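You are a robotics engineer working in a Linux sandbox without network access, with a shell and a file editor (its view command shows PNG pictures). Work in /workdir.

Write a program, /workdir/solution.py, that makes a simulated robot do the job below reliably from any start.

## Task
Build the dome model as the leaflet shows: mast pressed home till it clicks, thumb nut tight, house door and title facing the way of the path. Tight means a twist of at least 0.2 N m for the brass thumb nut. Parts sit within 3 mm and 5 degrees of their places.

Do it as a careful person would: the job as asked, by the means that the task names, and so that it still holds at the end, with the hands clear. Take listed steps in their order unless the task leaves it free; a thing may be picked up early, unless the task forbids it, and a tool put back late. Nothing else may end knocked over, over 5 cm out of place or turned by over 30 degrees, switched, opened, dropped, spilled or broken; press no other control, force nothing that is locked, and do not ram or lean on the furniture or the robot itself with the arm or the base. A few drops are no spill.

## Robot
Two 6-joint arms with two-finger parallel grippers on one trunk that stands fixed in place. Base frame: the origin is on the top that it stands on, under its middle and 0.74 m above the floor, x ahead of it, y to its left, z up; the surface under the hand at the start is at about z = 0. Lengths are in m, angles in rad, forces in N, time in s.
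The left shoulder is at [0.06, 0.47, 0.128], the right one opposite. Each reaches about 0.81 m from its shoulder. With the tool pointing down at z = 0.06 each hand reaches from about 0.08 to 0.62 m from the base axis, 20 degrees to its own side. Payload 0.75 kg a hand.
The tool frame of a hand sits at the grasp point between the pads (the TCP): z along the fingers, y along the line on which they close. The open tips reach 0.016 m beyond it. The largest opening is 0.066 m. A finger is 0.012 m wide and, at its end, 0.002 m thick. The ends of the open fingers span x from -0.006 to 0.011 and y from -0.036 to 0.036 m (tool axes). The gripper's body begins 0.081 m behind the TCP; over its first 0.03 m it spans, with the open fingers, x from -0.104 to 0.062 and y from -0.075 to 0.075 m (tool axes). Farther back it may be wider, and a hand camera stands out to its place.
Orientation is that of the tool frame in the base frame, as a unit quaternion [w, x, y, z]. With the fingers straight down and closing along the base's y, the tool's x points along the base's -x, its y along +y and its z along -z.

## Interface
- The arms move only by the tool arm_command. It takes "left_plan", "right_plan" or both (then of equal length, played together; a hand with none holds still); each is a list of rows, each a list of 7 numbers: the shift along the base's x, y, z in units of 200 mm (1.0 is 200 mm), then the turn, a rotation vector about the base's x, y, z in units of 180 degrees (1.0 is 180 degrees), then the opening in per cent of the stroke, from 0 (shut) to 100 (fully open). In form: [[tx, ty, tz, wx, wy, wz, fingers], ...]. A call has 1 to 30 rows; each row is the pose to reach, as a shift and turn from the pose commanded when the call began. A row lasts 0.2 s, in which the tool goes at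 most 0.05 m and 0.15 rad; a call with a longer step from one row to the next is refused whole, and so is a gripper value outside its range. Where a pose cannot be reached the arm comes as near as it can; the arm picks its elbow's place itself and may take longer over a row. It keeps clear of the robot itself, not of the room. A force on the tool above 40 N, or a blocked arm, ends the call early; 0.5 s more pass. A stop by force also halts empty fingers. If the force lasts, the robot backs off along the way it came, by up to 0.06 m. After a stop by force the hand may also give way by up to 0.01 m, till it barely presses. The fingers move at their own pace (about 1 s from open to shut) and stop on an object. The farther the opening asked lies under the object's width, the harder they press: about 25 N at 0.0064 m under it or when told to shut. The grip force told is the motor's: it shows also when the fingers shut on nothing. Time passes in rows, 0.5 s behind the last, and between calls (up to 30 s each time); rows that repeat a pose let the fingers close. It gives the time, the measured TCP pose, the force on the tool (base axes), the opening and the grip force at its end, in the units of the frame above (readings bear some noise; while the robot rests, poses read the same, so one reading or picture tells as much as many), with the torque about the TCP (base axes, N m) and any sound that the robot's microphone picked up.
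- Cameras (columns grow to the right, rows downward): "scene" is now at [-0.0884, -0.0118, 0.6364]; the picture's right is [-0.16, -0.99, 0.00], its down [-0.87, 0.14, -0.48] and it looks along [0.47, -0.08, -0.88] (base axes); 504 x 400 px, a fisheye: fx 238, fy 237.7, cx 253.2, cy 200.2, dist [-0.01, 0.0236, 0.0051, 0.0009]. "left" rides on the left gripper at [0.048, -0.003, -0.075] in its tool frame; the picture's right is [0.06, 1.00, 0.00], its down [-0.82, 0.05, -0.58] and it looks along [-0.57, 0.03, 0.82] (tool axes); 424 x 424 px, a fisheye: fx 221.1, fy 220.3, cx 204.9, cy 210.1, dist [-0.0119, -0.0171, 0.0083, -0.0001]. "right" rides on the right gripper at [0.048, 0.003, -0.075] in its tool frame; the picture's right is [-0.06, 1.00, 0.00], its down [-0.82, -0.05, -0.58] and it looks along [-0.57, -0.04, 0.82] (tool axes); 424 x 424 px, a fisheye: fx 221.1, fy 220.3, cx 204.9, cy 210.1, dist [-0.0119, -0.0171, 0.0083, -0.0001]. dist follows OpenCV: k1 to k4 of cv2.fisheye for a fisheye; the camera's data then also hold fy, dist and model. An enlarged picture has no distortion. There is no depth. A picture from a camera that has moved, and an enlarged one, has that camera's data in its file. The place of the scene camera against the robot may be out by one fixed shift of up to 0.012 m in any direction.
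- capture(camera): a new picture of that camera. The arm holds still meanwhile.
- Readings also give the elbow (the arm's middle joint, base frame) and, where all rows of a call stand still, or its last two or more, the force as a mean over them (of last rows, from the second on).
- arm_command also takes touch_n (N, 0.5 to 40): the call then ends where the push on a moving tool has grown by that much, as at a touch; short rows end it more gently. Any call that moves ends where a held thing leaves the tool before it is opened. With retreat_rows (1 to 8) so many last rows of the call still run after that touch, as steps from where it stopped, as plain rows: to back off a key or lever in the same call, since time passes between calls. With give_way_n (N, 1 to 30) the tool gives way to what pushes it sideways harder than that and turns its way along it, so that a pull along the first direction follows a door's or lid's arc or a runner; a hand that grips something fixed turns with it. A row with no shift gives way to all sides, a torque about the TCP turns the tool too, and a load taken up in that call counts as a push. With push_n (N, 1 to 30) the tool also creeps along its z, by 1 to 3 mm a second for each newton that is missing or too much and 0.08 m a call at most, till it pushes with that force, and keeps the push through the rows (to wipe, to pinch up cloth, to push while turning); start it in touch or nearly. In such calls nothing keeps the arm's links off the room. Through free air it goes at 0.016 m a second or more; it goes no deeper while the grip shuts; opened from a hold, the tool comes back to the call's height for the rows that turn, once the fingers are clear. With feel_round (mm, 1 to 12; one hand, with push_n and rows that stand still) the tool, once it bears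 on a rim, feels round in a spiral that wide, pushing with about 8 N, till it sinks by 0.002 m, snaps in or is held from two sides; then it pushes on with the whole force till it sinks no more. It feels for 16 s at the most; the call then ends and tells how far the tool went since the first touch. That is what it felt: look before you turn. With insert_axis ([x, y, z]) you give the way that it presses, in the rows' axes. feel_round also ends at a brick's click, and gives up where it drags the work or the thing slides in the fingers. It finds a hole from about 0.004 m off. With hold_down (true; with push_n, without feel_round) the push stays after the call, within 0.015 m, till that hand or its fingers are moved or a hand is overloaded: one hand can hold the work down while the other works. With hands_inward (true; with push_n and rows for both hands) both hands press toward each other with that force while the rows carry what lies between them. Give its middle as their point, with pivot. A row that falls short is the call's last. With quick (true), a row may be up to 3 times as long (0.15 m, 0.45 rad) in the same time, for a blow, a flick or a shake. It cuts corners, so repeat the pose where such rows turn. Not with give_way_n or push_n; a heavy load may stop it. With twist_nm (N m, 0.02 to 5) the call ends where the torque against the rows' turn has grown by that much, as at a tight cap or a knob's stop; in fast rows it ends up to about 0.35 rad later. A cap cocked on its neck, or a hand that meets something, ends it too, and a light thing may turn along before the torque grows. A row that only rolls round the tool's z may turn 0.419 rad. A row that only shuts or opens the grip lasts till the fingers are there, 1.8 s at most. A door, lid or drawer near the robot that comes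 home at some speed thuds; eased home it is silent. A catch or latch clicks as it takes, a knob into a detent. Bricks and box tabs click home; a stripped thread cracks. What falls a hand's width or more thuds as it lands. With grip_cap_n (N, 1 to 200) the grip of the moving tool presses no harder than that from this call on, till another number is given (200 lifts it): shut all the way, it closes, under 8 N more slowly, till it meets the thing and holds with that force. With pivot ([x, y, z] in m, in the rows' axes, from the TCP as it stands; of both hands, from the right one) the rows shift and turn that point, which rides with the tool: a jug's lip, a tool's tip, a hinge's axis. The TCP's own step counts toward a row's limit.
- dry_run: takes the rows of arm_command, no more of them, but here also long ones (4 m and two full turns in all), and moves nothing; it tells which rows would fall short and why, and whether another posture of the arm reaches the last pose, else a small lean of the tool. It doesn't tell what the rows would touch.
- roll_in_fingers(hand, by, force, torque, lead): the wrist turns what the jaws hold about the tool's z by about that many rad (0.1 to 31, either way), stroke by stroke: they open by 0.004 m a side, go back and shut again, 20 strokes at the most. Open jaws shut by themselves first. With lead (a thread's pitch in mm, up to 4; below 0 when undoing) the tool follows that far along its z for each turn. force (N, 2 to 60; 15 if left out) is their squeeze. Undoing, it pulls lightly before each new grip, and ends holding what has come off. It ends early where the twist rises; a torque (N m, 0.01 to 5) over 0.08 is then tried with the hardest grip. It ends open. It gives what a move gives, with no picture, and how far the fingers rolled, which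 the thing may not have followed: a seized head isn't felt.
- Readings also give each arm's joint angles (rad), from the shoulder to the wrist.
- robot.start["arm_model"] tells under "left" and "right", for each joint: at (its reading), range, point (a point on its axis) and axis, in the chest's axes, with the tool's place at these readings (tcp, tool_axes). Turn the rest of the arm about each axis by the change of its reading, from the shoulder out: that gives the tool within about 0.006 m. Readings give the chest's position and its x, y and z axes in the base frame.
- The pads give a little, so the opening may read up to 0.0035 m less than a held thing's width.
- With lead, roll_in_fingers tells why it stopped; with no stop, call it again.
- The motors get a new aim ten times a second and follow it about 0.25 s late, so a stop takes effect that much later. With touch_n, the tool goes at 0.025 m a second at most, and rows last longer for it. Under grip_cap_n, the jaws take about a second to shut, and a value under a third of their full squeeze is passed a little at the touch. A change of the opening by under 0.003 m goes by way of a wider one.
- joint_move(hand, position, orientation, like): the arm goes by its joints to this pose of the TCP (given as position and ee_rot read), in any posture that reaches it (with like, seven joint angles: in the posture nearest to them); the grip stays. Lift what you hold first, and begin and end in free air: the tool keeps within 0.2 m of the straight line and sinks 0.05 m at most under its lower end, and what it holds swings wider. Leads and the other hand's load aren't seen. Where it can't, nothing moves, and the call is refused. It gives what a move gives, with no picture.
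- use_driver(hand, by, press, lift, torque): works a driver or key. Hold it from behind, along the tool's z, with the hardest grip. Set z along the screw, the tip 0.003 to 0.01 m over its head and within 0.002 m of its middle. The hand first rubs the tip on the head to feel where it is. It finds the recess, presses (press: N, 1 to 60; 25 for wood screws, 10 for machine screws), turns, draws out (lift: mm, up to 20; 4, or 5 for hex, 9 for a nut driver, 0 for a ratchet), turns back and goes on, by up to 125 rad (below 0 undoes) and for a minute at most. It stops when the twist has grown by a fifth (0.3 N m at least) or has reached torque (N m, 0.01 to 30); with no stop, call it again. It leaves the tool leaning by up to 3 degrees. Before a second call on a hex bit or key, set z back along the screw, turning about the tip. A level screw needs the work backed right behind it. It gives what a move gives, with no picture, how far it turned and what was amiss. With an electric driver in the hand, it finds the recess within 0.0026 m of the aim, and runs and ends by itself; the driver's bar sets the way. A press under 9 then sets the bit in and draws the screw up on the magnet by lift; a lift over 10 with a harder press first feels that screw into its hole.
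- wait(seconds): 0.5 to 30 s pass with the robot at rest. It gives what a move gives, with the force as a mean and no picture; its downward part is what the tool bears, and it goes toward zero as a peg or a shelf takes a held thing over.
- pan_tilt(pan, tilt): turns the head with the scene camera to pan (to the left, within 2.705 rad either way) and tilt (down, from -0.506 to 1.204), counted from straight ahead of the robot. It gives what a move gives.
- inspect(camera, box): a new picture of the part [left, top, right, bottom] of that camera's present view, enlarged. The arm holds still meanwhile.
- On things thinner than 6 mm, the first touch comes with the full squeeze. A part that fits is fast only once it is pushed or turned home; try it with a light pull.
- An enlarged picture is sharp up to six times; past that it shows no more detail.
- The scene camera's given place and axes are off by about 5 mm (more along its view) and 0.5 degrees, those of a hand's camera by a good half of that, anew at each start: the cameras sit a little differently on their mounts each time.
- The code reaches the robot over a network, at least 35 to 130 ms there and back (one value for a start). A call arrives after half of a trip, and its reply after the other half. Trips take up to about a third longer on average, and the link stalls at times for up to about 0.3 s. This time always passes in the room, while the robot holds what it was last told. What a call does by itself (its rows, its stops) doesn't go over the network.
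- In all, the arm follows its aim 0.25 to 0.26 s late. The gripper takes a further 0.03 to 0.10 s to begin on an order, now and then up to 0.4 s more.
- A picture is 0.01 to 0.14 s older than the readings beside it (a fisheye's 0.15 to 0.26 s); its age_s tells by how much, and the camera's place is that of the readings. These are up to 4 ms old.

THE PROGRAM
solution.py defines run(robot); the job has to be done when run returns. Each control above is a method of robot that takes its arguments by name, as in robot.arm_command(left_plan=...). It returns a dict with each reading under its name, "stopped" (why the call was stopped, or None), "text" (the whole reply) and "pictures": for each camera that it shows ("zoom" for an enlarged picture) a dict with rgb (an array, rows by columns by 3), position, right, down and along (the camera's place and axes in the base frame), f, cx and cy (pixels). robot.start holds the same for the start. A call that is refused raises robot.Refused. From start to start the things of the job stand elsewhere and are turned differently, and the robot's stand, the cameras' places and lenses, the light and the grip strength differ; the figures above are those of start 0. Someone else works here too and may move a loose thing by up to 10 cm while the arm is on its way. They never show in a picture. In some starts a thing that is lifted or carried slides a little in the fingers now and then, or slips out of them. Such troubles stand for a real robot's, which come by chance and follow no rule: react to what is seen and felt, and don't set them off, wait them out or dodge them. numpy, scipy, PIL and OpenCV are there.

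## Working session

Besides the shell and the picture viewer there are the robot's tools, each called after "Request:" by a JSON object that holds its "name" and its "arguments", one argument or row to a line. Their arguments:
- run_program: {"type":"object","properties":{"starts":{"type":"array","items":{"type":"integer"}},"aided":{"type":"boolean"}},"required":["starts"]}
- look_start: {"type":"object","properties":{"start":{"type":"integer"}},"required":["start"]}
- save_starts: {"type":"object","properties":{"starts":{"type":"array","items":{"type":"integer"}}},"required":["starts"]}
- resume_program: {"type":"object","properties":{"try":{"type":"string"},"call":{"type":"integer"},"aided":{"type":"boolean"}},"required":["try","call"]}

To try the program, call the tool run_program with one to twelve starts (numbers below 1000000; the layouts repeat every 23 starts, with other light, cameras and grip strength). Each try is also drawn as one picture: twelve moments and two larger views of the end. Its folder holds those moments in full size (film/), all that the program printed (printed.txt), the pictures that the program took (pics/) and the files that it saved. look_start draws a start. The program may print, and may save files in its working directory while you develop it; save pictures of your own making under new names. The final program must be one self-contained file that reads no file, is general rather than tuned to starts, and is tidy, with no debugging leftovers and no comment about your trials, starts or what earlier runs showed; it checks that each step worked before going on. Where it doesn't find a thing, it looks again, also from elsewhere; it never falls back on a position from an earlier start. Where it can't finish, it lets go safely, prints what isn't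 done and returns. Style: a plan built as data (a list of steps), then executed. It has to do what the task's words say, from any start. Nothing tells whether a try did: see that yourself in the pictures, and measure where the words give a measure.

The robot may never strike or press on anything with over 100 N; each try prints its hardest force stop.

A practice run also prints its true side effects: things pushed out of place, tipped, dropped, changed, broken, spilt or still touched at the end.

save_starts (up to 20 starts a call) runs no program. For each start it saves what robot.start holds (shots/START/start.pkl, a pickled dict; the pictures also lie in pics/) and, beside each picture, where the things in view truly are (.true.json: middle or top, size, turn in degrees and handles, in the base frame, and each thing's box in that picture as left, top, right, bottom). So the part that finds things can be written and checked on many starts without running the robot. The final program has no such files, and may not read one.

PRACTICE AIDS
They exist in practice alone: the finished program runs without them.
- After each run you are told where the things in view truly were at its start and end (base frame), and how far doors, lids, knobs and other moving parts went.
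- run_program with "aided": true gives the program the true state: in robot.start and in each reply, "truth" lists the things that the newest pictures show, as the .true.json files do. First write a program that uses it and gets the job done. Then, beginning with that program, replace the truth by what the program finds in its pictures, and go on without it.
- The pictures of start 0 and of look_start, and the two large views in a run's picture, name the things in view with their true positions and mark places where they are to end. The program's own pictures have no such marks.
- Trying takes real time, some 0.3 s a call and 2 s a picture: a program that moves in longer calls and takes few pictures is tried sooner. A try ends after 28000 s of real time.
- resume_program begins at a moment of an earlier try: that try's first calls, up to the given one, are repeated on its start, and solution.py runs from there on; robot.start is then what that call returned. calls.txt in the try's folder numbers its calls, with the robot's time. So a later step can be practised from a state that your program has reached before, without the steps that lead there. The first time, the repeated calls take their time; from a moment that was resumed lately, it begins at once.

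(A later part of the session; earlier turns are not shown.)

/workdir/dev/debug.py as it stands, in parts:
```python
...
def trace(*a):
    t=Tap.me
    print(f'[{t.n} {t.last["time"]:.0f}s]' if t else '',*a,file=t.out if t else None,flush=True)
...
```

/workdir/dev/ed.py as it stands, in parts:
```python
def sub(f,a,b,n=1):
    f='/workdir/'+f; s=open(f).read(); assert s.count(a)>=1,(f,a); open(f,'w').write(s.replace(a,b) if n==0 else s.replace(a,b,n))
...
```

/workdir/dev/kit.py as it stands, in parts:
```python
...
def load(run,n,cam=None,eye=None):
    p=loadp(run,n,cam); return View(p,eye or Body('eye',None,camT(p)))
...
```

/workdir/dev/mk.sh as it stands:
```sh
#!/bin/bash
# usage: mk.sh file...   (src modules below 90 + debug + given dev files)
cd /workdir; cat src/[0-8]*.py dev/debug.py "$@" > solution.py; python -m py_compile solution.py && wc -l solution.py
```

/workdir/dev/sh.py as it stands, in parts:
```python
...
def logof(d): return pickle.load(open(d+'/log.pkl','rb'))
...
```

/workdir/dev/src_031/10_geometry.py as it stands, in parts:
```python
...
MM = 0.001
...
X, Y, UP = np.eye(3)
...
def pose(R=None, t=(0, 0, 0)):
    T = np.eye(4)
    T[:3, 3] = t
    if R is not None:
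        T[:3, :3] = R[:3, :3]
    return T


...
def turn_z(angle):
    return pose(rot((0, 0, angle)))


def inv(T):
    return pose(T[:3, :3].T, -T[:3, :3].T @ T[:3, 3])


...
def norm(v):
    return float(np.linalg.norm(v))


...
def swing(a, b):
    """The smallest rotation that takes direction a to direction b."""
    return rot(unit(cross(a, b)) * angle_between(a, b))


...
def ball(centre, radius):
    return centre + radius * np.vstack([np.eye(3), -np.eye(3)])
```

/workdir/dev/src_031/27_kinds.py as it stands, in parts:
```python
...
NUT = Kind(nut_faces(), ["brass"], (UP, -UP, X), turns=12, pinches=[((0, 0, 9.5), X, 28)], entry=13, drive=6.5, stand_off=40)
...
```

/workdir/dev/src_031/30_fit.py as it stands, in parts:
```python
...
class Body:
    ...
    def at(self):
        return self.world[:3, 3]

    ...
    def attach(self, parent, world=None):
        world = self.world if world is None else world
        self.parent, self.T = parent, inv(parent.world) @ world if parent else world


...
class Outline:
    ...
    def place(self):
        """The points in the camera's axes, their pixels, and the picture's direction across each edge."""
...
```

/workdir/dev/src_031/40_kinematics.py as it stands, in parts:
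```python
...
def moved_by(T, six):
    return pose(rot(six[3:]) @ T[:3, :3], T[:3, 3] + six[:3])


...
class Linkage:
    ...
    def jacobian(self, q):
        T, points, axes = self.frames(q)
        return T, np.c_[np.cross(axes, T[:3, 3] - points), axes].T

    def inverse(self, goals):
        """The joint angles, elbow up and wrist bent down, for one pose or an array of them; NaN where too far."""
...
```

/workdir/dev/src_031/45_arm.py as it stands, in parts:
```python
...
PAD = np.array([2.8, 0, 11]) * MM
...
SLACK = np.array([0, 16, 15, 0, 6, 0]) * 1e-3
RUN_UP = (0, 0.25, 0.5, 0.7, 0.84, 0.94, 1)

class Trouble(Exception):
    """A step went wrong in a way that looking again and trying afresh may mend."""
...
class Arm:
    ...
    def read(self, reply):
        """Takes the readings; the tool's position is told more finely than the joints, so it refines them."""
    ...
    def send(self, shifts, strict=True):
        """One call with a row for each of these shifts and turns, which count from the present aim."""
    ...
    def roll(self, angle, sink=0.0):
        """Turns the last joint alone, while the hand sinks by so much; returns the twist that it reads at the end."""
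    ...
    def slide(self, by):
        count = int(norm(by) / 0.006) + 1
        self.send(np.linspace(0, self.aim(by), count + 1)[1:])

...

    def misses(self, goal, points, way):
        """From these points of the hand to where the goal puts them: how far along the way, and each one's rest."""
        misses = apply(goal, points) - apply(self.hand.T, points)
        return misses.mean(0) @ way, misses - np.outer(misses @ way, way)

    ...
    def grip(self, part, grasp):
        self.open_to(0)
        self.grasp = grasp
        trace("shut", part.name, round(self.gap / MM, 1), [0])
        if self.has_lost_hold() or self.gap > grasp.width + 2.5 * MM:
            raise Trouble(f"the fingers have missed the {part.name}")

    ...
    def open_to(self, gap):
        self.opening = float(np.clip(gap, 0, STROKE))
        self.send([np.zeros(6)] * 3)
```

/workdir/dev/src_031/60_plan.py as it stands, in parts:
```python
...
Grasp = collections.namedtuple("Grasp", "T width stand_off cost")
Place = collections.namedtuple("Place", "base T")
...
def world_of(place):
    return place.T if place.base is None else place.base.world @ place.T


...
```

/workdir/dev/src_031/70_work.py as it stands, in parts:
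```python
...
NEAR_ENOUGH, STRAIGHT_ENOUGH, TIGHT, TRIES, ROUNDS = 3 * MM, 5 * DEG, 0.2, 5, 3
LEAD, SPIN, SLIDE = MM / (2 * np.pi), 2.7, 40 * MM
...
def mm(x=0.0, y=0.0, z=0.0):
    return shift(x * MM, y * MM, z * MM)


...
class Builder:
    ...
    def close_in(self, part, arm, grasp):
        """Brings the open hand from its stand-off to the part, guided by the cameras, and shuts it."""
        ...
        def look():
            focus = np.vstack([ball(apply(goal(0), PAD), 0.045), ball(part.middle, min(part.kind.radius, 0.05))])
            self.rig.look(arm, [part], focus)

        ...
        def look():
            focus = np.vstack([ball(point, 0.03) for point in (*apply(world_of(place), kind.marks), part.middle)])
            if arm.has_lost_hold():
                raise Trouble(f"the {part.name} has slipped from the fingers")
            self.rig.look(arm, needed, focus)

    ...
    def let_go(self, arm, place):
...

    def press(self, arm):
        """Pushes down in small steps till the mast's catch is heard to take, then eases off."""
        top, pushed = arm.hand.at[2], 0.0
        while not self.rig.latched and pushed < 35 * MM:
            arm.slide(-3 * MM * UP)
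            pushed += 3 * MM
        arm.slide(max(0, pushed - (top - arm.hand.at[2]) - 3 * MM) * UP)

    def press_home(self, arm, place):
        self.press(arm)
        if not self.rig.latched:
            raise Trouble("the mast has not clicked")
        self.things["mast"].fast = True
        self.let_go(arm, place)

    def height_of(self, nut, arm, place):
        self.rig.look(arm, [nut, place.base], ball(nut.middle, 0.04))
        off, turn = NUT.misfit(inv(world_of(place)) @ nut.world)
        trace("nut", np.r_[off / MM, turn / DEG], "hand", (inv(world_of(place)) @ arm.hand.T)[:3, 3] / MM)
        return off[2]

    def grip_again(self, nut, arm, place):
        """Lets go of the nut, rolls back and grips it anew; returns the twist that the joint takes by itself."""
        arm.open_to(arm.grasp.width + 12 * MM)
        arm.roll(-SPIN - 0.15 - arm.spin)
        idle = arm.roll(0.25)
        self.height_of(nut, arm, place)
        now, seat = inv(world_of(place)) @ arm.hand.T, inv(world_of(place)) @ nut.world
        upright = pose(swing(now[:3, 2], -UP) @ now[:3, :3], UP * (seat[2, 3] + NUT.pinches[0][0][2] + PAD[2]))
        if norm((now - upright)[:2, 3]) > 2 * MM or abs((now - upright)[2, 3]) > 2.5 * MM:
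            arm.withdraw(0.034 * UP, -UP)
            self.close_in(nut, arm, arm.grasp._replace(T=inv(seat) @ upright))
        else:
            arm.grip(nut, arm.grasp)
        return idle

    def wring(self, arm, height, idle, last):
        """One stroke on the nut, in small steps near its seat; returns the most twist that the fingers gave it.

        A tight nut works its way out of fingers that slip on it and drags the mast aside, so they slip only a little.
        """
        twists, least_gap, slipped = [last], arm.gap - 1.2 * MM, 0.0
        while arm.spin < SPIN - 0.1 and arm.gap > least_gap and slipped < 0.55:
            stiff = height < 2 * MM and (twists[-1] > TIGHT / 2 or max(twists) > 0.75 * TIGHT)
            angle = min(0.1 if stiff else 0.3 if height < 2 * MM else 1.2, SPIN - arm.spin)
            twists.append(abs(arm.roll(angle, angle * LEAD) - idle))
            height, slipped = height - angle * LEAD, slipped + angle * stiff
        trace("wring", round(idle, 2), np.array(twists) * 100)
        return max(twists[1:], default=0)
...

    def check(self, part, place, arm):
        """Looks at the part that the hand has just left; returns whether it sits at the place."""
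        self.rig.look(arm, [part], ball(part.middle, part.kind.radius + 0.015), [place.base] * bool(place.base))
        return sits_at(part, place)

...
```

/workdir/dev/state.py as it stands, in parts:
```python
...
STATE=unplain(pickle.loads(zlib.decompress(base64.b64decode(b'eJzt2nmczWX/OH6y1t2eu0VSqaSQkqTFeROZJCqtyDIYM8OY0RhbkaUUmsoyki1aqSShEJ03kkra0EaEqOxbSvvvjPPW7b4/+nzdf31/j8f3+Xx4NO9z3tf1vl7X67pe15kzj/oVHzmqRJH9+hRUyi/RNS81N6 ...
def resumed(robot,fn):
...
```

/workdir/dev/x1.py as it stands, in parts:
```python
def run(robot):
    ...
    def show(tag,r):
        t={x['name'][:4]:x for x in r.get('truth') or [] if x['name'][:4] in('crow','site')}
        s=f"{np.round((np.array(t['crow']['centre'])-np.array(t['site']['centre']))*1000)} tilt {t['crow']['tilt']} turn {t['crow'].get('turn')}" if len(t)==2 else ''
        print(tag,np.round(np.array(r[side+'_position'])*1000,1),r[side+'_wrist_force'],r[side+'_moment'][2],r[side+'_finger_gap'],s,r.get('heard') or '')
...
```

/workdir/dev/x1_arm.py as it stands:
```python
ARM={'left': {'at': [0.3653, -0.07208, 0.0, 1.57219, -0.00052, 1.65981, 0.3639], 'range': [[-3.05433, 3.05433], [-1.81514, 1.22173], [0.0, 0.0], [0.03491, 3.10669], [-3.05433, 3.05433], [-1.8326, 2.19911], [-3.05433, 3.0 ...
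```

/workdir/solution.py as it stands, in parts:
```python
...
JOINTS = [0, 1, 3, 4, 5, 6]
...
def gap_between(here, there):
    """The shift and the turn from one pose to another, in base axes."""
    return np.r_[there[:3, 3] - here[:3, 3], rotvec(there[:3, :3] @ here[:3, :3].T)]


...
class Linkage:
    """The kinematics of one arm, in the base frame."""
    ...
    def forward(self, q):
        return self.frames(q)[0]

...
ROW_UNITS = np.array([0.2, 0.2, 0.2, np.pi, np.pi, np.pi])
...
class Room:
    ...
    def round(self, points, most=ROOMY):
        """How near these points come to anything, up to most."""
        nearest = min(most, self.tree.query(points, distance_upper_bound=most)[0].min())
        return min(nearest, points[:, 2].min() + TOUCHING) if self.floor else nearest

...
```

```bash
cd /workdir && sed -i "s/t\['crow'\].get('turn')/t['crow']['yaw']-t['site']['yaw']/" dev/x1.py && cat src/[0-8]*.py dev/x1_arm.py dev/x1.py > solution.py; python -m py_compile solution.py; python - <<'E'
import pickle
for s,a,b in((32,120,900),(49,140,900)):
    L=pickle.load(open(f'/workdir/runs/031_start{s}/log.pkl','rb'))[0]; last=None
    for n,_,_,r in L[a:b]:
        t={x['name'][:4]:x for x in r.get('truth') or []}
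        if 'crow' in t and 'site' in t and t['crow']['centre'][2]>.14 and t['crow']['centre'][2]<.148:
            v=(t['crow']['yaw']-t['site']['yaw']+45)%90-45
            if v!=last: print(s,n,v,end='; '); last=v
    print()
E
```

```text
32 211 1.0; 32 267 0.0; 32 326 -2.0; 32 334 -3.0; 32 385 0.0; 32 444 1.0; 32 503 -1.0; 32 558 0.0; 32 611 1.0; 32 679 0.0; 32 730 1.0; 32 840 -2.0; 32 876 -1.0; 32 885 -2.0; 
49 216 0.0; 49 330 1.0; 49 336 0.0; 49 386 -1.0; 49 388 -2.0; 49 454 0.0; 49 456 -2.0; 49 509 -3.0; 49 510 -2.0; 49 515 -3.0; 49 565 -1.0; 49 622 0.0; 49 626 1.0; 49 835 -2.0; 49 881 -3.0; 49 883 -2.0; 49 884 -3.0; 
```

Request:
{"name": "resume_program", "arguments": {
  "try": "031_start32",
  "call": 868,
  "aided": true
}}

```text
start 32: the program ran to its end; ended at 995 s after 5 calls; force stops 0; side effects: site disc is still touched; site nut is still touched; picture: runs/032_start32/film.png
truly, at the start (base frame, m): site board middle [0.267, 0.01, 0.018], turned -178.0 degrees; plywood rib middle [0.24, 0.255, 0.074], turned -85.0 degrees; plywood rib middle [0.274, 0.258, 0.074], turned -85.0 degrees; plywood rib middle [0.308, 0.261, 0.074], turned -85.0 degrees; plywood rib middle [0.342, 0.264, 0.074], turned -85.0 degrees; plywood rib middle [0.376, 0.266, 0.074], turned -85.0 degrees; plywood rib middle [0.409, 0.269, 0.074], turned -85.0 degrees; plywood rib middle [0.443, 0.272, 0.074], turned -85.0 degrees; plywood rib middle [0.477, 0.275, 0.074], turned -85.0 degrees; green model tree middle [0.195, 0.404, 0.017], turned 67.0 degrees; green model tree middle [0.216, 0.491, 0.038], turned -57.0 degrees; red model tree middle [0.48, 0.456, 0.038], turned 101.0 degrees; title plate middle [0.25, 0.385, 0.026], turned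 -90.0 degrees; model house middle [0.124, -0.21, 0.023], turned 92.0 degrees; crown hub middle [0.215, -0.207, 0.009], turned 108.0 degrees; clamp disc middle [0.294, -0.255, 0.004], turned -174.0 degrees
truly, at the end (base frame, m): site board middle [0.267, 0.009, 0.018], turned -178.0 degrees; plywood rib middle [0.293, -0.049, 0.086], turned -66.0 degrees; plywood rib middle [0.244, -0.05, 0.086], turned -111.0 degrees; plywood rib middle [0.327, -0.014, 0.085], turned -20.0 degrees; plywood rib middle [0.209, -0.017, 0.086], turned -156.0 degrees; plywood rib middle [0.325, 0.035, 0.085], turned 25.0 degrees; plywood rib middle [0.208, 0.031, 0.085], turned 159.0 degrees; plywood rib middle [0.29, 0.068, 0.085], turned 69.0 degrees; plywood rib middle [0.241, 0.066, 0.085], turned 114.0 degrees; green model tree middle [0.195, 0.404, 0.017], turned 67.0 degrees; green model tree middle [0.216, 0.491, 0.038], turned -57.0 degrees; red model tree middle [0.48, 0.456, 0.038], turned 101.0 degrees; title plate middle [0.25, 0.385, 0.026], turned -90.0 degrees; model house middle [0.266, 0.059, 0.043], turned -178.0 degrees; crown hub middle [0.267, 0.009, 0.142], turned -179.0 degrees; clamp disc middle [0.267, 0.008, 0.155], turned -56.0 degrees
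start [258.8  15.7 187.6] [3.8, 9.6, 2.5] -0.02 0.0258 [ -1.   0. 125.] tilt 0 turn -2.0 
press [258.9  15.5 186. ] [4.0, 8.6, 5.7] 0.01 0.0258 [ -1.  -1. 124.] tilt 0 turn -2.0 
press [257.8  14.5 186.1] [-1.3, -4.0, 0.2] 0.0 0.0258 [ -2.  -1. 124.] tilt 1 turn -2.0 
press [257.8  14.8 185.8] [-2.4, -5.2, 4.6] 0.03 0.0258 [ -2.  -1. 124.] tilt 1 turn -2.0 
press [257.6  15.4 185.5] [-2.4, -3.6, 11.2] 0.0 0.0258 [ -2.  -1. 124.] tilt 1 turn -1.0 
press [259.5  15.6 178.1] [-0.6, -0.8, 12.4] 0.01 0.0259 [  0.   0. 124.] tilt 1 turn -1.0 snap
```

```bash
cd /workdir && cat > dev/x2.py <<'E'

def run(robot):
    side='right'; st=robot.start
    link=Linkage(ARM[side],np.array([0,0,0.128])); last=[st]; lat=[False]; out=[]
    def show(tag,r):
        t={x['name'][:4]:x for x in r.get('truth') or [] if x['name'][:4] in('crow','site')}
        s=','.join(str(int(v)) for v in np.round((np.array(t['crow']['centre'])-np.array(t['site']['centre']))*1000-(0,0,124))) if len(t)==2 else ''
        out.append(f"{tag}[{r[side+'_position'][2]*1000:.1f} F{r[side+'_wrist_force'][2]:.0f} {s}]"+(' '+str(r.get('heard')).upper() if r.get('heard') else ''))
        for x in re.findall('snap|pop',str(r.get('heard'))): lat[0]=x=='snap'
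    def dq(tag,d,rows=3,o=0):
        q=np.array(last[0][side+'_joint angles'])[JOINTS]; six=gap_between(link.forward(q),link.forward(q+d))
        r=robot.arm_command(**{side+'_plan':[[*(six*min(1,(i+1)/rows)/ROW_UNITS).tolist(),o] for i in range(rows+1)]}); last[0]=r; show(tag,r); return r.get('heard')
    def flush(): print(' '.join(out)); out.clear()
    show('start',st)
    S=np.array([0,1,0.4,0,0,0.]); R=np.array([0,0,0,0,0,1.]); way=1
    for P in (0.036,0.036,0.024,0.024,0.03):
        dq(f'P{P}',P*S)
        for s in range(2):
            for k in range(5): dq('+-'[way<0],way*1.0*R,4)
            way=-way
        dq('U',-P*S)
        n=0
        while lat[0] and n<6: dq('pull',-0.01*S); n+=1
        dq('back',0.01*n*S); flush()
E
cat src/[0-8]*.py dev/x1_arm.py dev/x2.py > solution.py; python -m py_compile solution.py
```

```text
(no output)
```

Request:
{"name": "resume_program", "arguments": {
  "try": "031_start32",
  "call": 868,
  "aided": true
}}

```text
start 32: the program ran to its end; ended at 1091 s after 68 calls; force stops 0; side effects: site disc is still touched; site nut is still touched; picture: runs/033_start32/film.png
truly, at the start (base frame, m): site board middle [0.267, 0.01, 0.018], turned -178.0 degrees; plywood rib middle [0.24, 0.255, 0.074], turned -85.0 degrees; plywood rib middle [0.274, 0.258, 0.074], turned -85.0 degrees; plywood rib middle [0.308, 0.261, 0.074], turned -85.0 degrees; plywood rib middle [0.342, 0.264, 0.074], turned -85.0 degrees; plywood rib middle [0.376, 0.266, 0.074], turned -85.0 degrees; plywood rib middle [0.409, 0.269, 0.074], turned -85.0 degrees; plywood rib middle [0.443, 0.272, 0.074], turned -85.0 degrees; plywood rib middle [0.477, 0.275, 0.074], turned -85.0 degrees; green model tree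 middle [0.195, 0.404, 0.017], turned 67.0 degrees; green model tree middle [0.216, 0.491, 0.038], turned -57.0 degrees; red model tree middle [0.48, 0.456, 0.038], turned 101.0 degrees; title plate middle [0.25, 0.385, 0.026], turned -90.0 degrees; model house middle [0.124, -0.21, 0.023], turned 92.0 degrees; crown hub middle [0.215, -0.207, 0.009], turned 108.0 degrees; clamp disc middle [0.294, -0.255, 0.004], turned -174.0 degrees
truly, at the end (base frame, m): site board middle [0.263, 0.005, 0.018], turned -178.0 degrees; plywood rib middle [0.288, -0.05, 0.084], turned -67.0 degrees; plywood rib middle [0.242, -0.052, 0.083], turned -111.0 degrees; plywood rib middle [0.318, -0.014, 0.082], turned -21.0 degrees; plywood rib middle [0.206, -0.014, 0.083], turned -156.0 degrees; plywood rib middle [0.327, 0.029, 0.089], turned 24.0 degrees; plywood rib middle [0.196, 0.03, 0.091], turned 159.0 degrees; plywood rib middle [0.286, 0.07, 0.089], turned 69.0 degrees; plywood rib middle [0.233, 0.068, 0.09], turned 114.0 degrees; green model tree middle [0.195, 0.404, 0.017], turned 67.0 degrees; green model tree middle [0.216, 0.491, 0.038], turned -57.0 degrees; red model tree middle [0.48, 0.456, 0.038], turned 101.0 degrees; title plate middle [0.25, 0.385, 0.026], turned -90.0 degrees; model house middle [0.262, 0.056, 0.043], turned -178.0 degrees; crown hub middle [0.26, 0.004, 0.155], turned -175.0 degrees; clamp disc middle [0.259, 0.003, 0.169], turned -98.0 degrees
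start[187.6 F2 -1,0,1] P0.036[185.8 F9 -1,-1,0] +[185.6 F8 -2,0,0] +[185.3 F13 -2,0,0] +[185.0 F6 -2,-1,0] +[184.8 F8 -2,0,0] +[184.5 F10 -2,0,0] -[184.3 F11 -1,-1,0] -[184.5 F10 -1,-1,0] -[184.6 F10 -1,-1,0] -[184.6 F8 -1,-1,0] -[184.7 F11 -1,-1,0] U[186.2 F-1 -1,-1,1] back[186.5 F1 -1,-1,1]
P0.036[184.7 F4 0,-1,0] SNAP +[184.5 F8 0,-1,0] +[184.3 F10 0,-1,0] +[184.1 F8 0,-1,0] +[183.6 F11 0,-1,0] +[183.0 F8 0,-1,0] -[182.8 F11 0,-1,0] -[182.5 F6 0,-1,0] -[182.1 F8 0,-1,0] -[181.7 F6 0,-1,0] -[181.5 F4 0,-1,0] U[181.8 F-6 0,0,0] pull[181.9 F-1 0,0,0] pull[192.8 F-4 0,-1,11] POP back[193.2 F-2 0,-1,11]
P0.024[185.2 F-0 0,0,3] +[182.5 F-1 0,-2,1] +[181.9 F-1 -1,-2,1] +[181.3 F1 -2,-1,1] +[180.9 F-4 -2,-2,1] +[181.1 F-4 -3,-1,1] -[181.7 F-2 -2,0,1] -[181.9 F-3 -3,-1,1] -[182.1 F-4 0,-2,1] -[183.0 F-3 -2,-1,1] -[182.9 F-1 -2,-2,1] U[185.2 F-4 -2,-2,3] back[185.6 F-5 -2,-1,3]
P0.024[183.1 F4 -2,-1,1] +[182.7 F-4 -2,-1,1] +[182.2 F2 -2,-1,1] +[182.2 F-3 -5,0,1] +[182.4 F0 -4,0,1] +[181.8 F2 -2,-2,1] -[181.9 F-4 -1,-1,1] -[181.7 F-4 -4,-2,1] -[182.4 F-1 0,-3,1] -[182.4 F-4 -1,-2,1] -[180.6 F4 0,1,0] SNAP U[180.8 F-4 0,1,0] pull[189.6 F2 0,0,8] POP back[186.7 F2 -1,0,6]
P0.03[181.9 F1 -1,0,1] +[179.7 F-4 -1,0,0] SNAP +[178.7 F-4 0,0,0] +[178.6 F-1 -1,0,0] +[180.2 F-3 0,0,0] +[180.5 F4 0,0,0] -[182.4 F-0 0,0,0] -[178.7 F8 0,0,0] -[179.5 F-2 0,0,0] -[179.5 F3 0,1,0] -[180.8 F-2 -1,0,0] U[182.2 F-3 0,0,20] POP back[194.0 F2 -3,-1,13]
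```

```bash
cd /workdir/dev && cat > an32.py <<'E'
from sh import *
import glob,re
np.set_printoptions(precision=0,suppress=True)
for d in sorted(glob.glob('/workdir/runs/03[01]_start*')):
    tr=open(d+'/trace.txt').read(); ns=[int(x) for x in re.findall(r'^\[(\d+) \d+s\] wring',tr,re.M)]
    if not ns: continue
    L,F,_=logof(d); st=pickle.load(open(d+'/start.pkl','rb')); side='left' if 'left_plan' in L[ns[0]-1][2] else 'right'
    link=Linkage(st['arm_model'][side],np.array(st['chest position'])); aimed=None; q0=None; up=[];dn=[];grip=[];g0=0;opn=[]
    for n,nm,k,r in L:
        if nm=='joint_move' and k['hand']==side:
            w,x,y,z=k['orientation']; aimed=pose(Rotation.from_quat([x,y,z,w]).as_matrix(),k['position'])
        elif nm=='arm_command' and side+'_plan' in k and aimed is not None:
            six=np.array(k[side+'_plan'][-1][:6])*ROW_UNITS; aimed=moved_by(aimed,six); q=np.array(r[side+'_joint angles'])[JOINTS]
            if ns[0]-60<=n<=ns[-1]+10 and norm(aimed[:2,3]-np.array(L[ns[0]-1][3][side+'_position'][:2]))<0.03:
                e=(link.inverse(aimed)-q)[1]*1000; free=k[side+'_plan'][-1][6]>0 or n<ns[0]-12
                if free and q[1]-q0[1]>0.003: dn.append(e)
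                if free and q[1]-q0[1]<-0.003: up.append(e)
                if k[side+'_plan'][-1][6]==0 and g0>0: grip.append(e)
                qq=q
            q0=q; g0=k[side+'_plan'][-1][6]
    J=link.jacobian(qq)[1]; P=lambda v: np.percentile(v,[10,50,90]) if len(v) else '-'
    print(d[-11:],side[0],f'r2 {abs(J[2,1]):.2f} r3 {abs(J[2,2]):.2f} rate {np.linalg.solve(J,[0,0,-1,0,0,0])[1]:.1f}','up',len(up),P(up),'down',len(dn),P(dn),'grip',np.array(grip),'POP'*('heard: pop' in tr))
E
python an32.py
```

```text
030_start27 l r2 0.49 r3 0.29 rate -1.1 up 6 [-34. -31. -27.] down 6 [-17. -10.  -8.] grip [-19. -19. -20. -20. -20. -34. -24. -39.] 
030_start29 l r2 0.51 r3 0.29 rate -2.1 up 24 [-41. -38. -36.] down 10 [-36. -11.  -8.] grip [-33. -29. -36. -30. -26. -36. -30. -41. -34.] 
030_start30 l r2 0.50 r3 0.27 rate -2.8 up 35 [-36. -32. -26.] down 16 [-35. -10.   3.] grip [-23. -31. -27. -34. -26. -28. -34. -30.] 
030_start31 l r2 0.44 r3 0.30 rate -0.3 up 6 [-22. -19.  -6.] down 10 [-15. -10.  -3.] grip [-26. -29. -26. -19. -18. -16. -20. -19. -21.] 
030_start40 l r2 0.48 r3 0.29 rate -0.9 up 14 [-33. -31. -27.] down 8 [-35.  -5.   1.] grip [-22. -32. -27. -24. -26. -22. -20. -26.] POP
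030_start43 r r2 0.50 r3 0.29 rate -1.6 up 17 [-41. -39. -34.] down 8 [-39. -12.  -4.] grip [-34. -31. -29. -27. -28. -28. -39. -30.] 
030_start46 r r2 0.50 r3 0.29 rate -1.5 up 26 [-37. -34. -31.] down 12 [-33.  -6.  -4.] grip [-35. -29. -37. -30. -39. -28. -28. -31. -32. -26. -24. -31. -31.] 
030_start57 r r2 0.45 r3 0.30 rate -0.4 up 5 [-32. -26. -22.] down 3 [-10.  -7.  -4.] grip [-19. -19. -19. -19. -19. -17. -17. -28. -28. -25.] 
030_start59 r r2 0.48 r3 0.31 rate -0.7 up 6 [-16. -12.  -8.] down 4 [-18. -11.  -7.] grip [-26. -22. -20. -18. -17. -24. -22. -22.] 
030_start61 r r2 0.49 r3 0.29 rate -1.3 up 29 [-36. -32. -26.] down 11 [-16. -10.   3.] grip [-23. -28. -30. -22. -22. -22. -18. -30. -27. -31. -32. -29.] 
030_start64 l r2 0.50 r3 0.28 rate -1.9 up 52 [-37. -33. -28.] down 15 [-34.  -6.   7.] grip [-18. -29. -21. -24. -31. -24. -35. -32. -35. -27. -32.] 
031_start24 r r2 0.39 r3 0.31 rate 0.0 up 10 [-27. -25. -23.] down 6 [-8. -5. -4.] grip [-14. -13. -13. -11. -10. -11. -13. -15. -13.  -5.] 
031_start25 r r2 0.49 r3 0.29 rate -1.0 up 8 [-43. -38. -34.] down 7 [-29. -21. -13.] grip [-36. -31. -30. -30. -29. -42. -30. -31.] 
031_start27 l r2 0.49 r3 0.29 rate -1.0 up 10 [-39. -33. -29.] down 7 [-25. -11.  -8.] grip [-20. -32. -38. -29. -27. -38. -29. -29.] 
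031_start28 l r2 0.49 r3 0.29 rate -1.1 up 23 [-41. -37. -32.] down 11 [-39. -13.  -8.] grip [-36. -24. -23. -34. -27. -25. -25. -31. -28. -33. -30. -31.] 
031_start32 r r2 0.52 r3 0.29 rate -2.7 up 39 [-38. -34. -30.] down 15 [-37.  -8.   0.] grip [-20. -34. -28. -30. -21. -29. -22. -27. -34.] POP
031_start35 r r2 0.49 r3 0.29 rate -1.2 up 10 [-37. -33. -29.] down 7 [-12.  -8.  -3.] grip [-29. -28. -24. -23. -24. -34. -26. -28. -32.] 
031_start42 l r2 0.52 r3 0.29 rate -2.7 up 33 [-38. -34. -30.] down 15 [-35. -11.   0.] grip [-30. -24. -32. -23. -34. -29. -25. -37.] 
031_start44 r r2 0.47 r3 0.31 rate -0.7 up 4 [-29. -19. -14.] down 5 [-19. -11.  -7.] grip [-17. -17. -17. -17. -25. -21. -20. -23.] 
031_start49 r r2 0.51 r3 0.28 rate -2.7 up 27 [-45. -39. -32.] down 15 [-46. -18.   3.] grip [-23. -33. -27. -24. -24. -21. -34. -27.] POP
031_start57 r r2 0.47 r3 0.30 rate -0.5 up 10 [-32. -27. -16.] down 9 [-20.  -7.  -5.] grip [-27. -23. -20. -30. -23. -21. -30. -23. -28. -25.] 
031_start64 r r2 0.51 r3 0.30 rate -1.4 up 59 [-36. -33. -30.] down 22 [-32.  -9.  -1.] grip [-22. -20. -18. -19. -19. -22. -22. -37. -28. -28. -33. -32. -33. -33. -24. -31. -33. -33. -26. -32. -27. -32. -25. -28.] 
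```

```bash
cd /workdir/dev && wc -l res.py state.py st.py sh.py; cat res.py | head -40; echo ----; cat sh.py; echo ----; cat st.py | head -40; cat ../src/40_kinematics.py | sed -n 1,79p
```

```text
   50 res.py
   28 state.py
   16 st.py
   30 sh.py
  124 total
"""res.py RUN:START CALL -> dev/state.py : the builder's state after the fit whose last picture is CALL"""
from sh import *
import base64,zlib
d=rundir(sys.argv[1]); n=int(sys.argv[2]); L,F,X=logof(d)
f=[f for f in F if max(f['ns'])<=n][-1]; print('state of call',max(f['ns']))
st=pickle.load(open(d+'/start.pkl','rb'))
if 'state' in st: mounts=st['state']['mounts']; st=st['state']['start']
else:
    b=Builder(Fake(st)); mounts=[a.camera.eye.T for a in b.rig.arms]
    st={k:v for k,v in st.items() if k not in('truth','text')}; st['pictures']={c:{**p,'rgb':p['rgb']*0} for c,p in st['pictures'].items()}
P=f['poses']
if 'parents' not in f:
    near=lambda a,b,r:np.linalg.norm((P[a]-P[b])[:2,3])<r
    f['parents']={k:(('mast' if k in('hub','disc') else 'board') if k not in('board','ring','nut') and near(k,'board',.12) else 'holder' if k in('title','mast') else 'rack' if k[:3]=='rib' else None,k=='mast') for k in P}
    f['scene_eye']=f['eyes'][1]
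S=dict(start=st,mounts=mounts,f={k:f.get(k) for k in('poses','parents','scene_eye','hands','covs','grasps')})
def plain(x):
    if isinstance(x,np.ndarray): return ('A',x.shape,str(x.dtype),x.tobytes())
    if isinstance(x,dict): return {k:plain(v) for k,v in x.items()}
    if isinstance(x,(list,tuple)): return [plain(v) for v in x]
    return x.item() if isinstance(x,np.generic) else x
open('state.py','w').write(f'''
import base64,zlib
def unplain(x):
    if isinstance(x,tuple): return np.frombuffer(x[3],x[2]).reshape(x[1]).copy()
    if isinstance(x,dict): return {{k:unplain(v) for k,v in x.items()}}
    return [unplain(v) for v in x] if isinstance(x,list) else x
STATE=unplain(pickle.loads(zlib.decompress(base64.b64decode({base64.b64encode(zlib.compress(pickle.dumps(plain(S))))!r}))))
def resumed(robot,fn):
    class R:
        start={{**STATE['start'],'state':STATE}}; Refused=robot.Refused
        def __getattr__(s,k): return getattr(robot,k)
    def g(b):
        f=STATE['f']; rig=b.rig; b.surveyed=True; rig.camera.eye.T=f['scene_eye']
        for i,(a,m,h) in enumerate(zip(rig.arms,STATE['mounts'],f['hands'])):
            a.camera.eye.T=m; a.errors=h[2]; a.hand.T=h[0]
            a.cov=f['covs'][i] if f['covs'] else block_diag(a.cov[:9,:9]*0.01,PLAY)
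        for k,T in f['poses'].items(): t=b.things[k]; t.parent,t.T,t.known=None,T,True
        for k,(p,fast) in f['parents'].items():
            if k not in f['poses']: continue
----
"""sh.py RUN[:START] SIZE n n fN ...   n: picture of call n; fN: all views of the fit logged at call N with overlay"""
from kit import *
def rundir(a):
    r,_,s=a.partition(':'); return glob.glob(f'/workdir/runs/{int(r):03d}_start{s or "*"}')[0]
@functools.cache
def logof(d): return pickle.load(open(d+'/log.pkl','rb'))
@functools.cache
def picfiles(d):
    fs=sorted((f for f in glob.glob(d+'/pics/*.png') if int(os.path.basename(f).split('_')[0])),key=lambda f:int(os.path.basename(f).split('_')[0]))
    ns=[x[0] for x in logof(d)[0] if x[1] in('capture','inspect')]; return dict(zip(ns[::-1],fs[::-1]))
def pic(d,n):
    f=picfiles(d)[n]; p=json.load(open(f[:-4]+'.json')); p['rgb']=np.array(Image.open(f).convert('RGB')); return {k:np.array(v) if isinstance(v,list) else v for k,v in p.items()}
class Fake:
    def __init__(s,st): s.start=st
def restore(d,f):
    b=Builder(Fake(pickle.load(open(d+'/start.pkl','rb'))))
    for n,T in f['poses'].items(): b.things[n].parent=None; b.things[n].T=T; b.things[n].known=True
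    for a,(T,gap,err,q) in zip(b.rig.arms,f['hands']):
        a.hand.T=T; a.gap=gap; a.errors=err; a.q=q
        for s,x in a.fingers.items(): x.T=shift(0,s*gap/2)
    return b,[View(pic(d,n),Body('e',None,E)) for n,E in zip(f['ns'],f['eyes'])]
if __name__=='__main__':
    d=rundir(sys.argv[1]); size=int(sys.argv[2]); ims=[]
    for a in sys.argv[3:]:
        if a[0]=='f':
            n,_,k=a[1:].partition('.'); f=[f for f in logof(d)[1] if int(n) in f['ns']][-1]; b,vs=restore(d,f)
            for i,v in enumerate(vs):
                if not k or str(i) in k: ims.append(overlay(v,[b.things[w] for w in f['wanted']],[x for x in b.rig.scene() if not(x.shape is PALM and norm(x.at-v.eye.at)<.1)]))
        else: ims.append(pic(d,int(a))['rgb'])
    mont(ims,'/workdir/v/a.png',max(1,min(1800//size,4)),size)
----
from t6 import *
barred.n=0
def state(a,n):
    r,s=a.split(':'); d=glob.glob(f'/workdir/runs/{int(r):03d}_start{s}')[0]; L,F,_=pickle.load(open(d+'/log.pkl','rb'))
    b=Builder(Fake(pickle.load(open(d+'/start.pkl','rb')))); rig=b.rig; f=[f for f in F if max(f['ns'])<=n][-1]; rig.camera.eye.T=f['scene_eye']
    for i,(a,h) in enumerate(zip(rig.arms,f['hands'])): a.errors=h[2]; a.cov=f['covs'][i]; a.hand.T=h[0]
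    for k,T in f['poses'].items(): t=b.things[k]; t.parent,t.T,t.known=None,T,True
    for k,(p,fast) in f['parents'].items():
        if k not in f['poses']: continue
        t=b.things[k]; t.fast=fast
        if p and p.endswith('hand'):
            i=p.startswith('right'); a=rig.arms[i]; t.attach(a.hand); a.held=t; a.opening=0.0; a.grasp=Grasp(*f['grasps'][i])
        elif p: t.attach(b.things[p])
    rep=[r for m,_,_,r in L if m<=n and 'left_position' in r][-1]
    for a in rig.arms: a.read(rep)
    return b


# ---------------------------------------------------------------- the arms

JOINTS = [0, 1, 3, 4, 5, 6]


def angle_about(axis, a, b):
    """The turn about the axis that takes direction a nearest to direction b."""
    return np.arctan2(np.cross(a, b) @ axis, (a * b).sum(-1) - (a @ axis) * (b @ axis))


def turns_about(axis, angles):
    K, angles = np.cross(np.eye(3), axis), np.asarray(angles)[..., None, None]
    return np.eye(3) + np.sin(angles) * K + (1 - np.cos(angles)) * (K @ K)


def gap_between(here, there):
    """The shift and the turn from one pose to another, in base axes."""
    return np.r_[there[:3, 3] - here[:3, 3], rotvec(there[:3, :3] @ here[:3, :3].T)]


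def moved_by(T, six):
    return pose(rot(six[3:]) @ T[:3, :3], T[:3, 3] + six[:3])


def tool_reading(reply, side):
    w, x, y, z = reply[side + "_ee_rot"]
    return pose(Rotation.from_quat([x, y, z, w]).as_matrix(), reply[side + "_position"])


def camera_reading(picture):
    return pose(squared_up([picture["right"], picture["down"], picture["along"]]), picture["position"])


class Linkage:
    """The kinematics of one arm, in the base frame."""

    def __init__(self, model, chest):
        self.limits = np.array(model["range"])[JOINTS]
        self.points, self.axes = np.array(model["point"])[JOINTS] + chest, unit(np.array(model["axis"])[JOINTS])
        self.tool = pose(squared_up(model["tool_axes"]), np.array(model["tcp"]) + chest)
        tool, self.points, axes = self.frames(-np.array(model["at"])[JOINTS])
        # With all joints at zero the arm stands upright in one plane; this takes the rounding out of the model.
        self.points[:, 1], self.points[2:, 0] = self.points[1, 1], self.points[2, 0]
        self.axes, self.tool = np.round(axes), pose(np.round(tool), (*self.points[2, :2], tool[2, 3]))
        self.shoulder = self.points[1]
        self.wrist = apply(inv(self.tool), self.points[4])

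    def frames(self, q):
        """The tool's pose, and each joint's point and axis."""
        R, t, points, axes = np.eye(3), np.zeros(3), np.empty((6, 3)), np.empty((6, 3))
        for i, (point, axis) in enumerate(zip(self.points, self.axes)):
            points[i], axes[i] = R @ point + t, R @ axis
            R = R @ rot(axis * q[i])
            t = points[i] - R @ point
        return pose(R, t) @ self.tool, points, axes

    def forward(self, q):
        return self.frames(q)[0]

    def jacobian(self, q):
        T, points, axes = self.frames(q)
        return T, np.c_[np.cross(axes, T[:3, 3] - points), axes].T

    def inverse(self, goals):
        """The joint angles, elbow up and wrist bent down, for one pose or an array of them; NaN where too far."""
        axes, upper, lower = self.axes, self.points[2] - self.shoulder, self.points[4] - self.points[2]
        span = goals[..., :3, :3] @ self.wrist + goals[..., :3, 3] - self.shoulder
        bend = ((span ** 2).sum(-1) - upper @ upper - lower @ lower) / (2 * norm(upper) * norm(lower))
        waist = angle_about(axes[0], cross(axes[1], UP), span)
        elbow = np.arccos(np.where(np.abs(bend) < 1, bend, np.nan)) - angle_about(axes[2], upper, lower)
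        R = turns_about(axes[0], -waist)
        shoulder = angle_about(axes[1], upper + turns_about(axes[2], elbow) @ lower, (R @ span[..., None])[..., 0])
        rest = turns_about(axes[2], -elbow) @ turns_about(axes[1], -shoulder) @ R @ goals[..., :3, :3] @ self.tool[:3, :3].T
        pitch = np.arccos(np.clip(rest @ axes[5] @ axes[5], -1, 1))
        roll = angle_about(axes[3], turns_about(axes[4], pitch) @ axes[5], rest @ axes[5])
        spin = angle_about(axes[5], axes[4], turns_about(axes[4], -pitch) @ turns_about(axes[3], -roll) @ rest @ axes[4])
        return np.stack([waist, shoulder, elbow, roll, pitch, spin], -1)
```

```bash
cd /workdir && cat dev/ed.py && sed -n 40,50p dev/res.py && python - <<'E'
import sys; sys.path.insert(0,'dev')
s=open('src/70_work.py').read()
a=s.index('    def press(self, arm):'); b=s.index('    def check(self, part, place, arm):')
new='''    def press_home(self, arm, place):
        """Pushes the mast down in small steps till its catch is heard to take, then eases off."""
        top, pushed = arm.hand.at[2], 0.0
        while not self.rig.latched:
            if pushed > 35 * MM:
                raise Trouble("the mast has not clicked")
            arm.slide(-3 * MM * UP)
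            pushed += 3 * MM
        arm.slide(max(0, pushed - (top - arm.hand.at[2]) - 3 * MM) * UP)
        self.things["mast"].fast = True
        self.let_go(arm, place)

    def offset_of(self, nut, arm, place):
        self.rig.look(arm, [nut], ball(nut.middle, 0.04))
        trace("nut", (nut.at - world_of(place)[:3, 3]) / MM, "hand", (arm.hand.at - world_of(place)[:3, 3]) / MM)
        return nut.at - world_of(place)[:3, 3]

    def press_again(self, nut, arm, place):
        """Presses a mast that has popped out of its catch home by the nut; it takes only when it stands upright."""
        for attempt in range(10):
            if not self.rig.latched:
                search = 0.15 * MM * attempt * turn_z(2.4 * attempt)[:3, 0]
                arm.slide(search - self.offset_of(nut, arm, place) * (1, 1, 0))
                arm.bear_down(dab=5)

    def grip_again(self, nut, arm, place):
        """Lets go of the nut, rolls back above it and grips it anew; returns the twist that the joint takes by itself."""
        arm.open_to(arm.grasp.width + 12 * MM)
        arm.slide(0.036 * UP)
        arm.roll(-SPIN - 0.15 - arm.spin)
        idle = arm.roll(0.25)
        now, seat = inv(world_of(place)) @ arm.hand.T, inv(world_of(place)) @ nut.world
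        upright = pose(swing(now[:3, 2], -UP) @ now[:3, :3], seat[:3, 3] + UP * (NUT.pinches[0][0][2] + PAD[2]))
        self.close_in(nut, arm, arm.grasp._replace(T=inv(seat) @ upright))
        return idle

    def wring(self, arm, height, idle, last):
        """One stroke on the nut, in small steps near its seat; returns the most twist that the fingers gave it.

        A tight nut works its way out of fingers that slip on it and drags the mast aside, so they slip only a little.
        """
        twists, least_gap, slipped = [last], arm.gap - 1.2 * MM, 0.0
        while arm.spin < SPIN - 0.1 and arm.gap > least_gap and slipped < 0.55:
            stiff = height < 2 * MM and (twists[-1] > TIGHT / 2 or max(twists) > 0.75 * TIGHT)
            angle = min(0.1 if stiff else 0.3 if height < 2 * MM else 1.2, SPIN - arm.spin)
            twists.append(abs(arm.roll(angle, angle * LEAD) - idle))
            height, slipped = height - angle * LEAD, slipped + angle * stiff
        trace("wring", round(idle, 2), np.array(twists) * 100)
        return max(twists[1:], default=0)

    @property
    def nut_is_tight(self):
        """Whether the seated nut has stood well over a tight twist more than once."""
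        return len(self.surplus) > 4 or len(self.surplus) > 1 and sum(self.surplus) > TIGHT

    def screw_down(self, arm, place):
        """Turns the nut stroke by stroke, watching it sink; the hand bears down so as not to pull the mast out."""
        nut, twist = self.things["nut"], 0
        nut.attach(place.base)
        arm.held, nut.fast, start = None, True, self.offset_of(nut, arm, place)[2]
        idles = [arm.roll(0.12) if start > 2.5 * MM else self.grip_again(nut, arm, place)]
        for stroke in range(30):
            arm.bear_down()
            height = self.offset_of(nut, arm, place)[2]
            if stroke > 3 and height > max(start, NUT.drive) - 1.2 * MM:
                nut.fast = False
                raise Trouble("the nut does not catch the thread")
            if not self.nut_is_tight:
                twist = self.wring(arm, height, np.median(idles), twist)
                self.surplus += [twist - TIGHT] * bool(twist > 1.05 * TIGHT and height < 2.5 * MM)
            self.press_again(nut, arm, place)
            if self.nut_is_tight:
                break
            idles.append(self.grip_again(nut, arm, place))
        if not (self.nut_is_tight and self.rig.latched):
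            raise Trouble("the nut does not get tight" if self.rig.latched else "the mast has popped out of its catch")
        self.let_go(arm, place)

'''
open('src/70_work.py','w').write(s[:a]+new+s[b:])
s=open('src/45_arm.py').read()
s=s.replace('''    def misses(self, goal, points, way):''','''    def bear_down(self, dab=0.0):
        """Aims the shoulder so low that its friction cannot hold the hand up; dab is a brief push beyond that, in N."""
        J = self.link.jacobian(self.q)[1]
        eased = J[:, 1] * (self.q[1] - SAG - self.link.inverse(self.aimed)[1])
        push = -dab * J[:, 1:3] @ J[2, 1:3] / STIFFNESS
        self.send([eased + share * push for share in (0, 0.5, 1, 1, 1, 0.5, 0)])

    def misses(self, goal, points, way):''')
s=s.replace('''RUN_UP = ''','''SAG, STIFFNESS = 0.007, 170.0
RUN_UP = ''')
open('src/45_arm.py','w').write(s)
E
cat > dev/x3.py <<'E'

def exp(b):
    rig=b.rig; arm=rig.arms[SIDE]; nut=b.things['nut']; place=Place(b.things['mast'],mm(z=138.6)); rig.latched=True
    arm.grasp=Grasp(*STATE['f']['grasps'][SIDE]); arm.opening=0.0; arm.aimed=STATE['aimed']; arm.adrift=False
    old=b.wring; count=[0]
    def truth():
        t={x['name'][:4]:x for x in rig.robot.last.get('truth') or [] if x['name'][:4] in('crow','site')}
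        return np.round((np.array(t['crow']['centre'])-np.array(t['site']['centre']))*1000-(0,0,124)) if len(t)==2 else ''
    def wring(*a):
        r=old(*a); count[0]+=1
        if count[0] in POPS or r>0.21 and POPS:
            n=0
            while rig.latched and n<12: arm.slide(-3*MM*-UP); n+=1
            trace('PULLED',n,truth()); arm.slide(-3*MM*n*UP); arm.bear_down(); arm.roll(-0.6); trace('rolled',truth())
        return r
    b.wring=wring
    ob=arm.bear_down
    def bd(dab=0.0):
        ob(dab); trace('bear',dab,truth(),rig.robot.last[arm.side+'_wrist_force'])
    arm.bear_down=bd
    b.screw_down(arm,place)
def run(robot): resumed(robot,exp)
E
cat dev/state.py | tail -12 | cut -c1-200
```

```text
def sub(f,a,b,n=1):
    f='/workdir/'+f; s=open(f).read(); assert s.count(a)>=1,(f,a); open(f,'w').write(s.replace(a,b) if n==0 else s.replace(a,b,n))
def between(f,a,b,new):
    """replaces from a up to (not including) b"""
    f='/workdir/'+f; s=open(f).read(); i=s.index(a); j=s.index(b,i+len(a)) if b else len(s); open(f,'w').write(s[:i]+new+s[j:])
            if k not in f['poses']: continue
            t=b.things[k]; t.fast=fast
            if p and p.endswith('hand'):
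                i=p.startswith('right'); a=rig.arms[i]; t.attach(a.hand); a.held=t; a.opening=0.0; a.grasp=Grasp(*f['grasps'][i])
            elif p: t.attach(b.things[p])
        rig.call('wait',seconds=0.5)
        for a in rig.arms:
            if not a.held: a.opening=min(STROKE,a.gap)
        fn(b)
    guarded(R(),g)
''')
        for k,T in f['poses'].items(): t=b.things[k]; t.parent,t.T,t.known=None,T,True
        for k,(p,fast) in f['parents'].items():
            if k not in f['poses']: continue
            t=b.things[k]; t.fast=fast
            if p and p.endswith('hand'):
                i=p.startswith('right'); a=rig.arms[i]; t.attach(a.hand); a.held=t; a.opening=0.0; a.grasp=Grasp(*f['grasps'][i])
            elif p: t.attach(b.things[p])
        rig.call('wait',seconds=0.5)
        for a in rig.arms:
            if not a.held: a.opening=min(STROKE,a.gap)
        fn(b)
    guarded(R(),g)
```

```bash
cd /workdir/dev && python - <<'E'
from ed import *
sub('dev/res.py',"S=dict(start=st,","""aims=[None,None]
for m,nm,k,r in L[:n]:
    for i,side in enumerate(('left','right')):
        if nm=='joint_move' and k['hand']==side:
            w,x,y,z=k['orientation']; aims[i]=pose(Rotation.from_quat([x,y,z,w]).as_matrix(),k['position'])
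        elif nm=='arm_command' and side+'_plan' in k and aims[i] is not None: aims[i]=moved_by(aims[i],np.array(k[side+'_plan'][-1][:6])*ROW_UNITS)
S=dict(aims=aims,start=st,""")
sub('dev/x3.py',"arm.aimed=STATE['aimed']","arm.aimed=STATE['aims'][SIDE]")
sub('dev/x3.py',"rig.latched=True","rig.latched=LATCHED")
sub('dev/x3.py',"def exp(b):","SIDE,LATCHED,POPS=1,False,(2,3,4,5)\ndef exp(b):")
E
python res.py 31:32 868 && cd .. && dev/mk.sh dev/state.py dev/x3.py
```

```text
state of call 858
2398 solution.py
```

Request:
{"name": "resume_program", "arguments": {
  "try": "031_start32",
  "call": 868,
  "aided": true
}}

```text
start 32: the program ran to its end; ended at 1478 s after 448 calls; force stops 0; side effects: none; picture: runs/034_start32/film.png
truly, at the start (base frame, m): site board middle [0.267, 0.01, 0.018], turned -178.0 degrees; plywood rib middle [0.24, 0.255, 0.074], turned -85.0 degrees; plywood rib middle [0.274, 0.258, 0.074], turned -85.0 degrees; plywood rib middle [0.308, 0.261, 0.074], turned -85.0 degrees; plywood rib middle [0.342, 0.264, 0.074], turned -85.0 degrees; plywood rib middle [0.376, 0.266, 0.074], turned -85.0 degrees; plywood rib middle [0.409, 0.269, 0.074], turned -85.0 degrees; plywood rib middle [0.443, 0.272, 0.074], turned -85.0 degrees; plywood rib middle [0.477, 0.275, 0.074], turned -85.0 degrees; green model tree middle [0.195, 0.404, 0.017], turned 67.0 degrees; green model tree middle [0.216, 0.491, 0.038], turned -57.0 degrees; red model tree middle [0.48, 0.456, 0.038], turned 101.0 degrees; title plate middle [0.25, 0.385, 0.026], turned -90.0 degrees; model house middle [0.124, -0.21, 0.023], turned 92.0 degrees; crown hub middle [0.215, -0.207, 0.009], turned 108.0 degrees; clamp disc middle [0.294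, -0.255, 0.004], turned -174.0 degrees
truly, at the end (base frame, m): site board middle [0.262, 0.001, 0.018], turned 179.0 degrees; plywood rib middle [0.284, -0.058, 0.085], turned -68.0 degrees; plywood rib middle [0.236, -0.057, 0.085], turned -113.0 degrees; plywood rib middle [0.319, -0.025, 0.085], turned -23.0 degrees; plywood rib middle [0.203, -0.022, 0.085], turned -159.0 degrees; plywood rib middle [0.32, 0.024, 0.085], turned 21.0 degrees; plywood rib middle [0.204, 0.026, 0.085], turned 156.0 degrees; plywood rib middle [0.287, 0.059, 0.085], turned 66.0 degrees; plywood rib middle [0.239, 0.06, 0.085], turned 111.0 degrees; green model tree middle [0.195, 0.404, 0.017], turned 67.0 degrees; green model tree middle [0.216, 0.491, 0.038], turned -57.0 degrees; red model tree middle [0.48, 0.456, 0.038], turned 101.0 degrees; title plate middle [0.25, 0.385, 0.026], turned -90.0 degrees; model house middle [0.262, 0.051, 0.043], turned 180.0 degrees; crown hub middle [0.261, 0.001, 0.142], turned 176.0 degrees; clamp disc middle [0.261, 0.001, 0.155], turned -60.0 degrees
```

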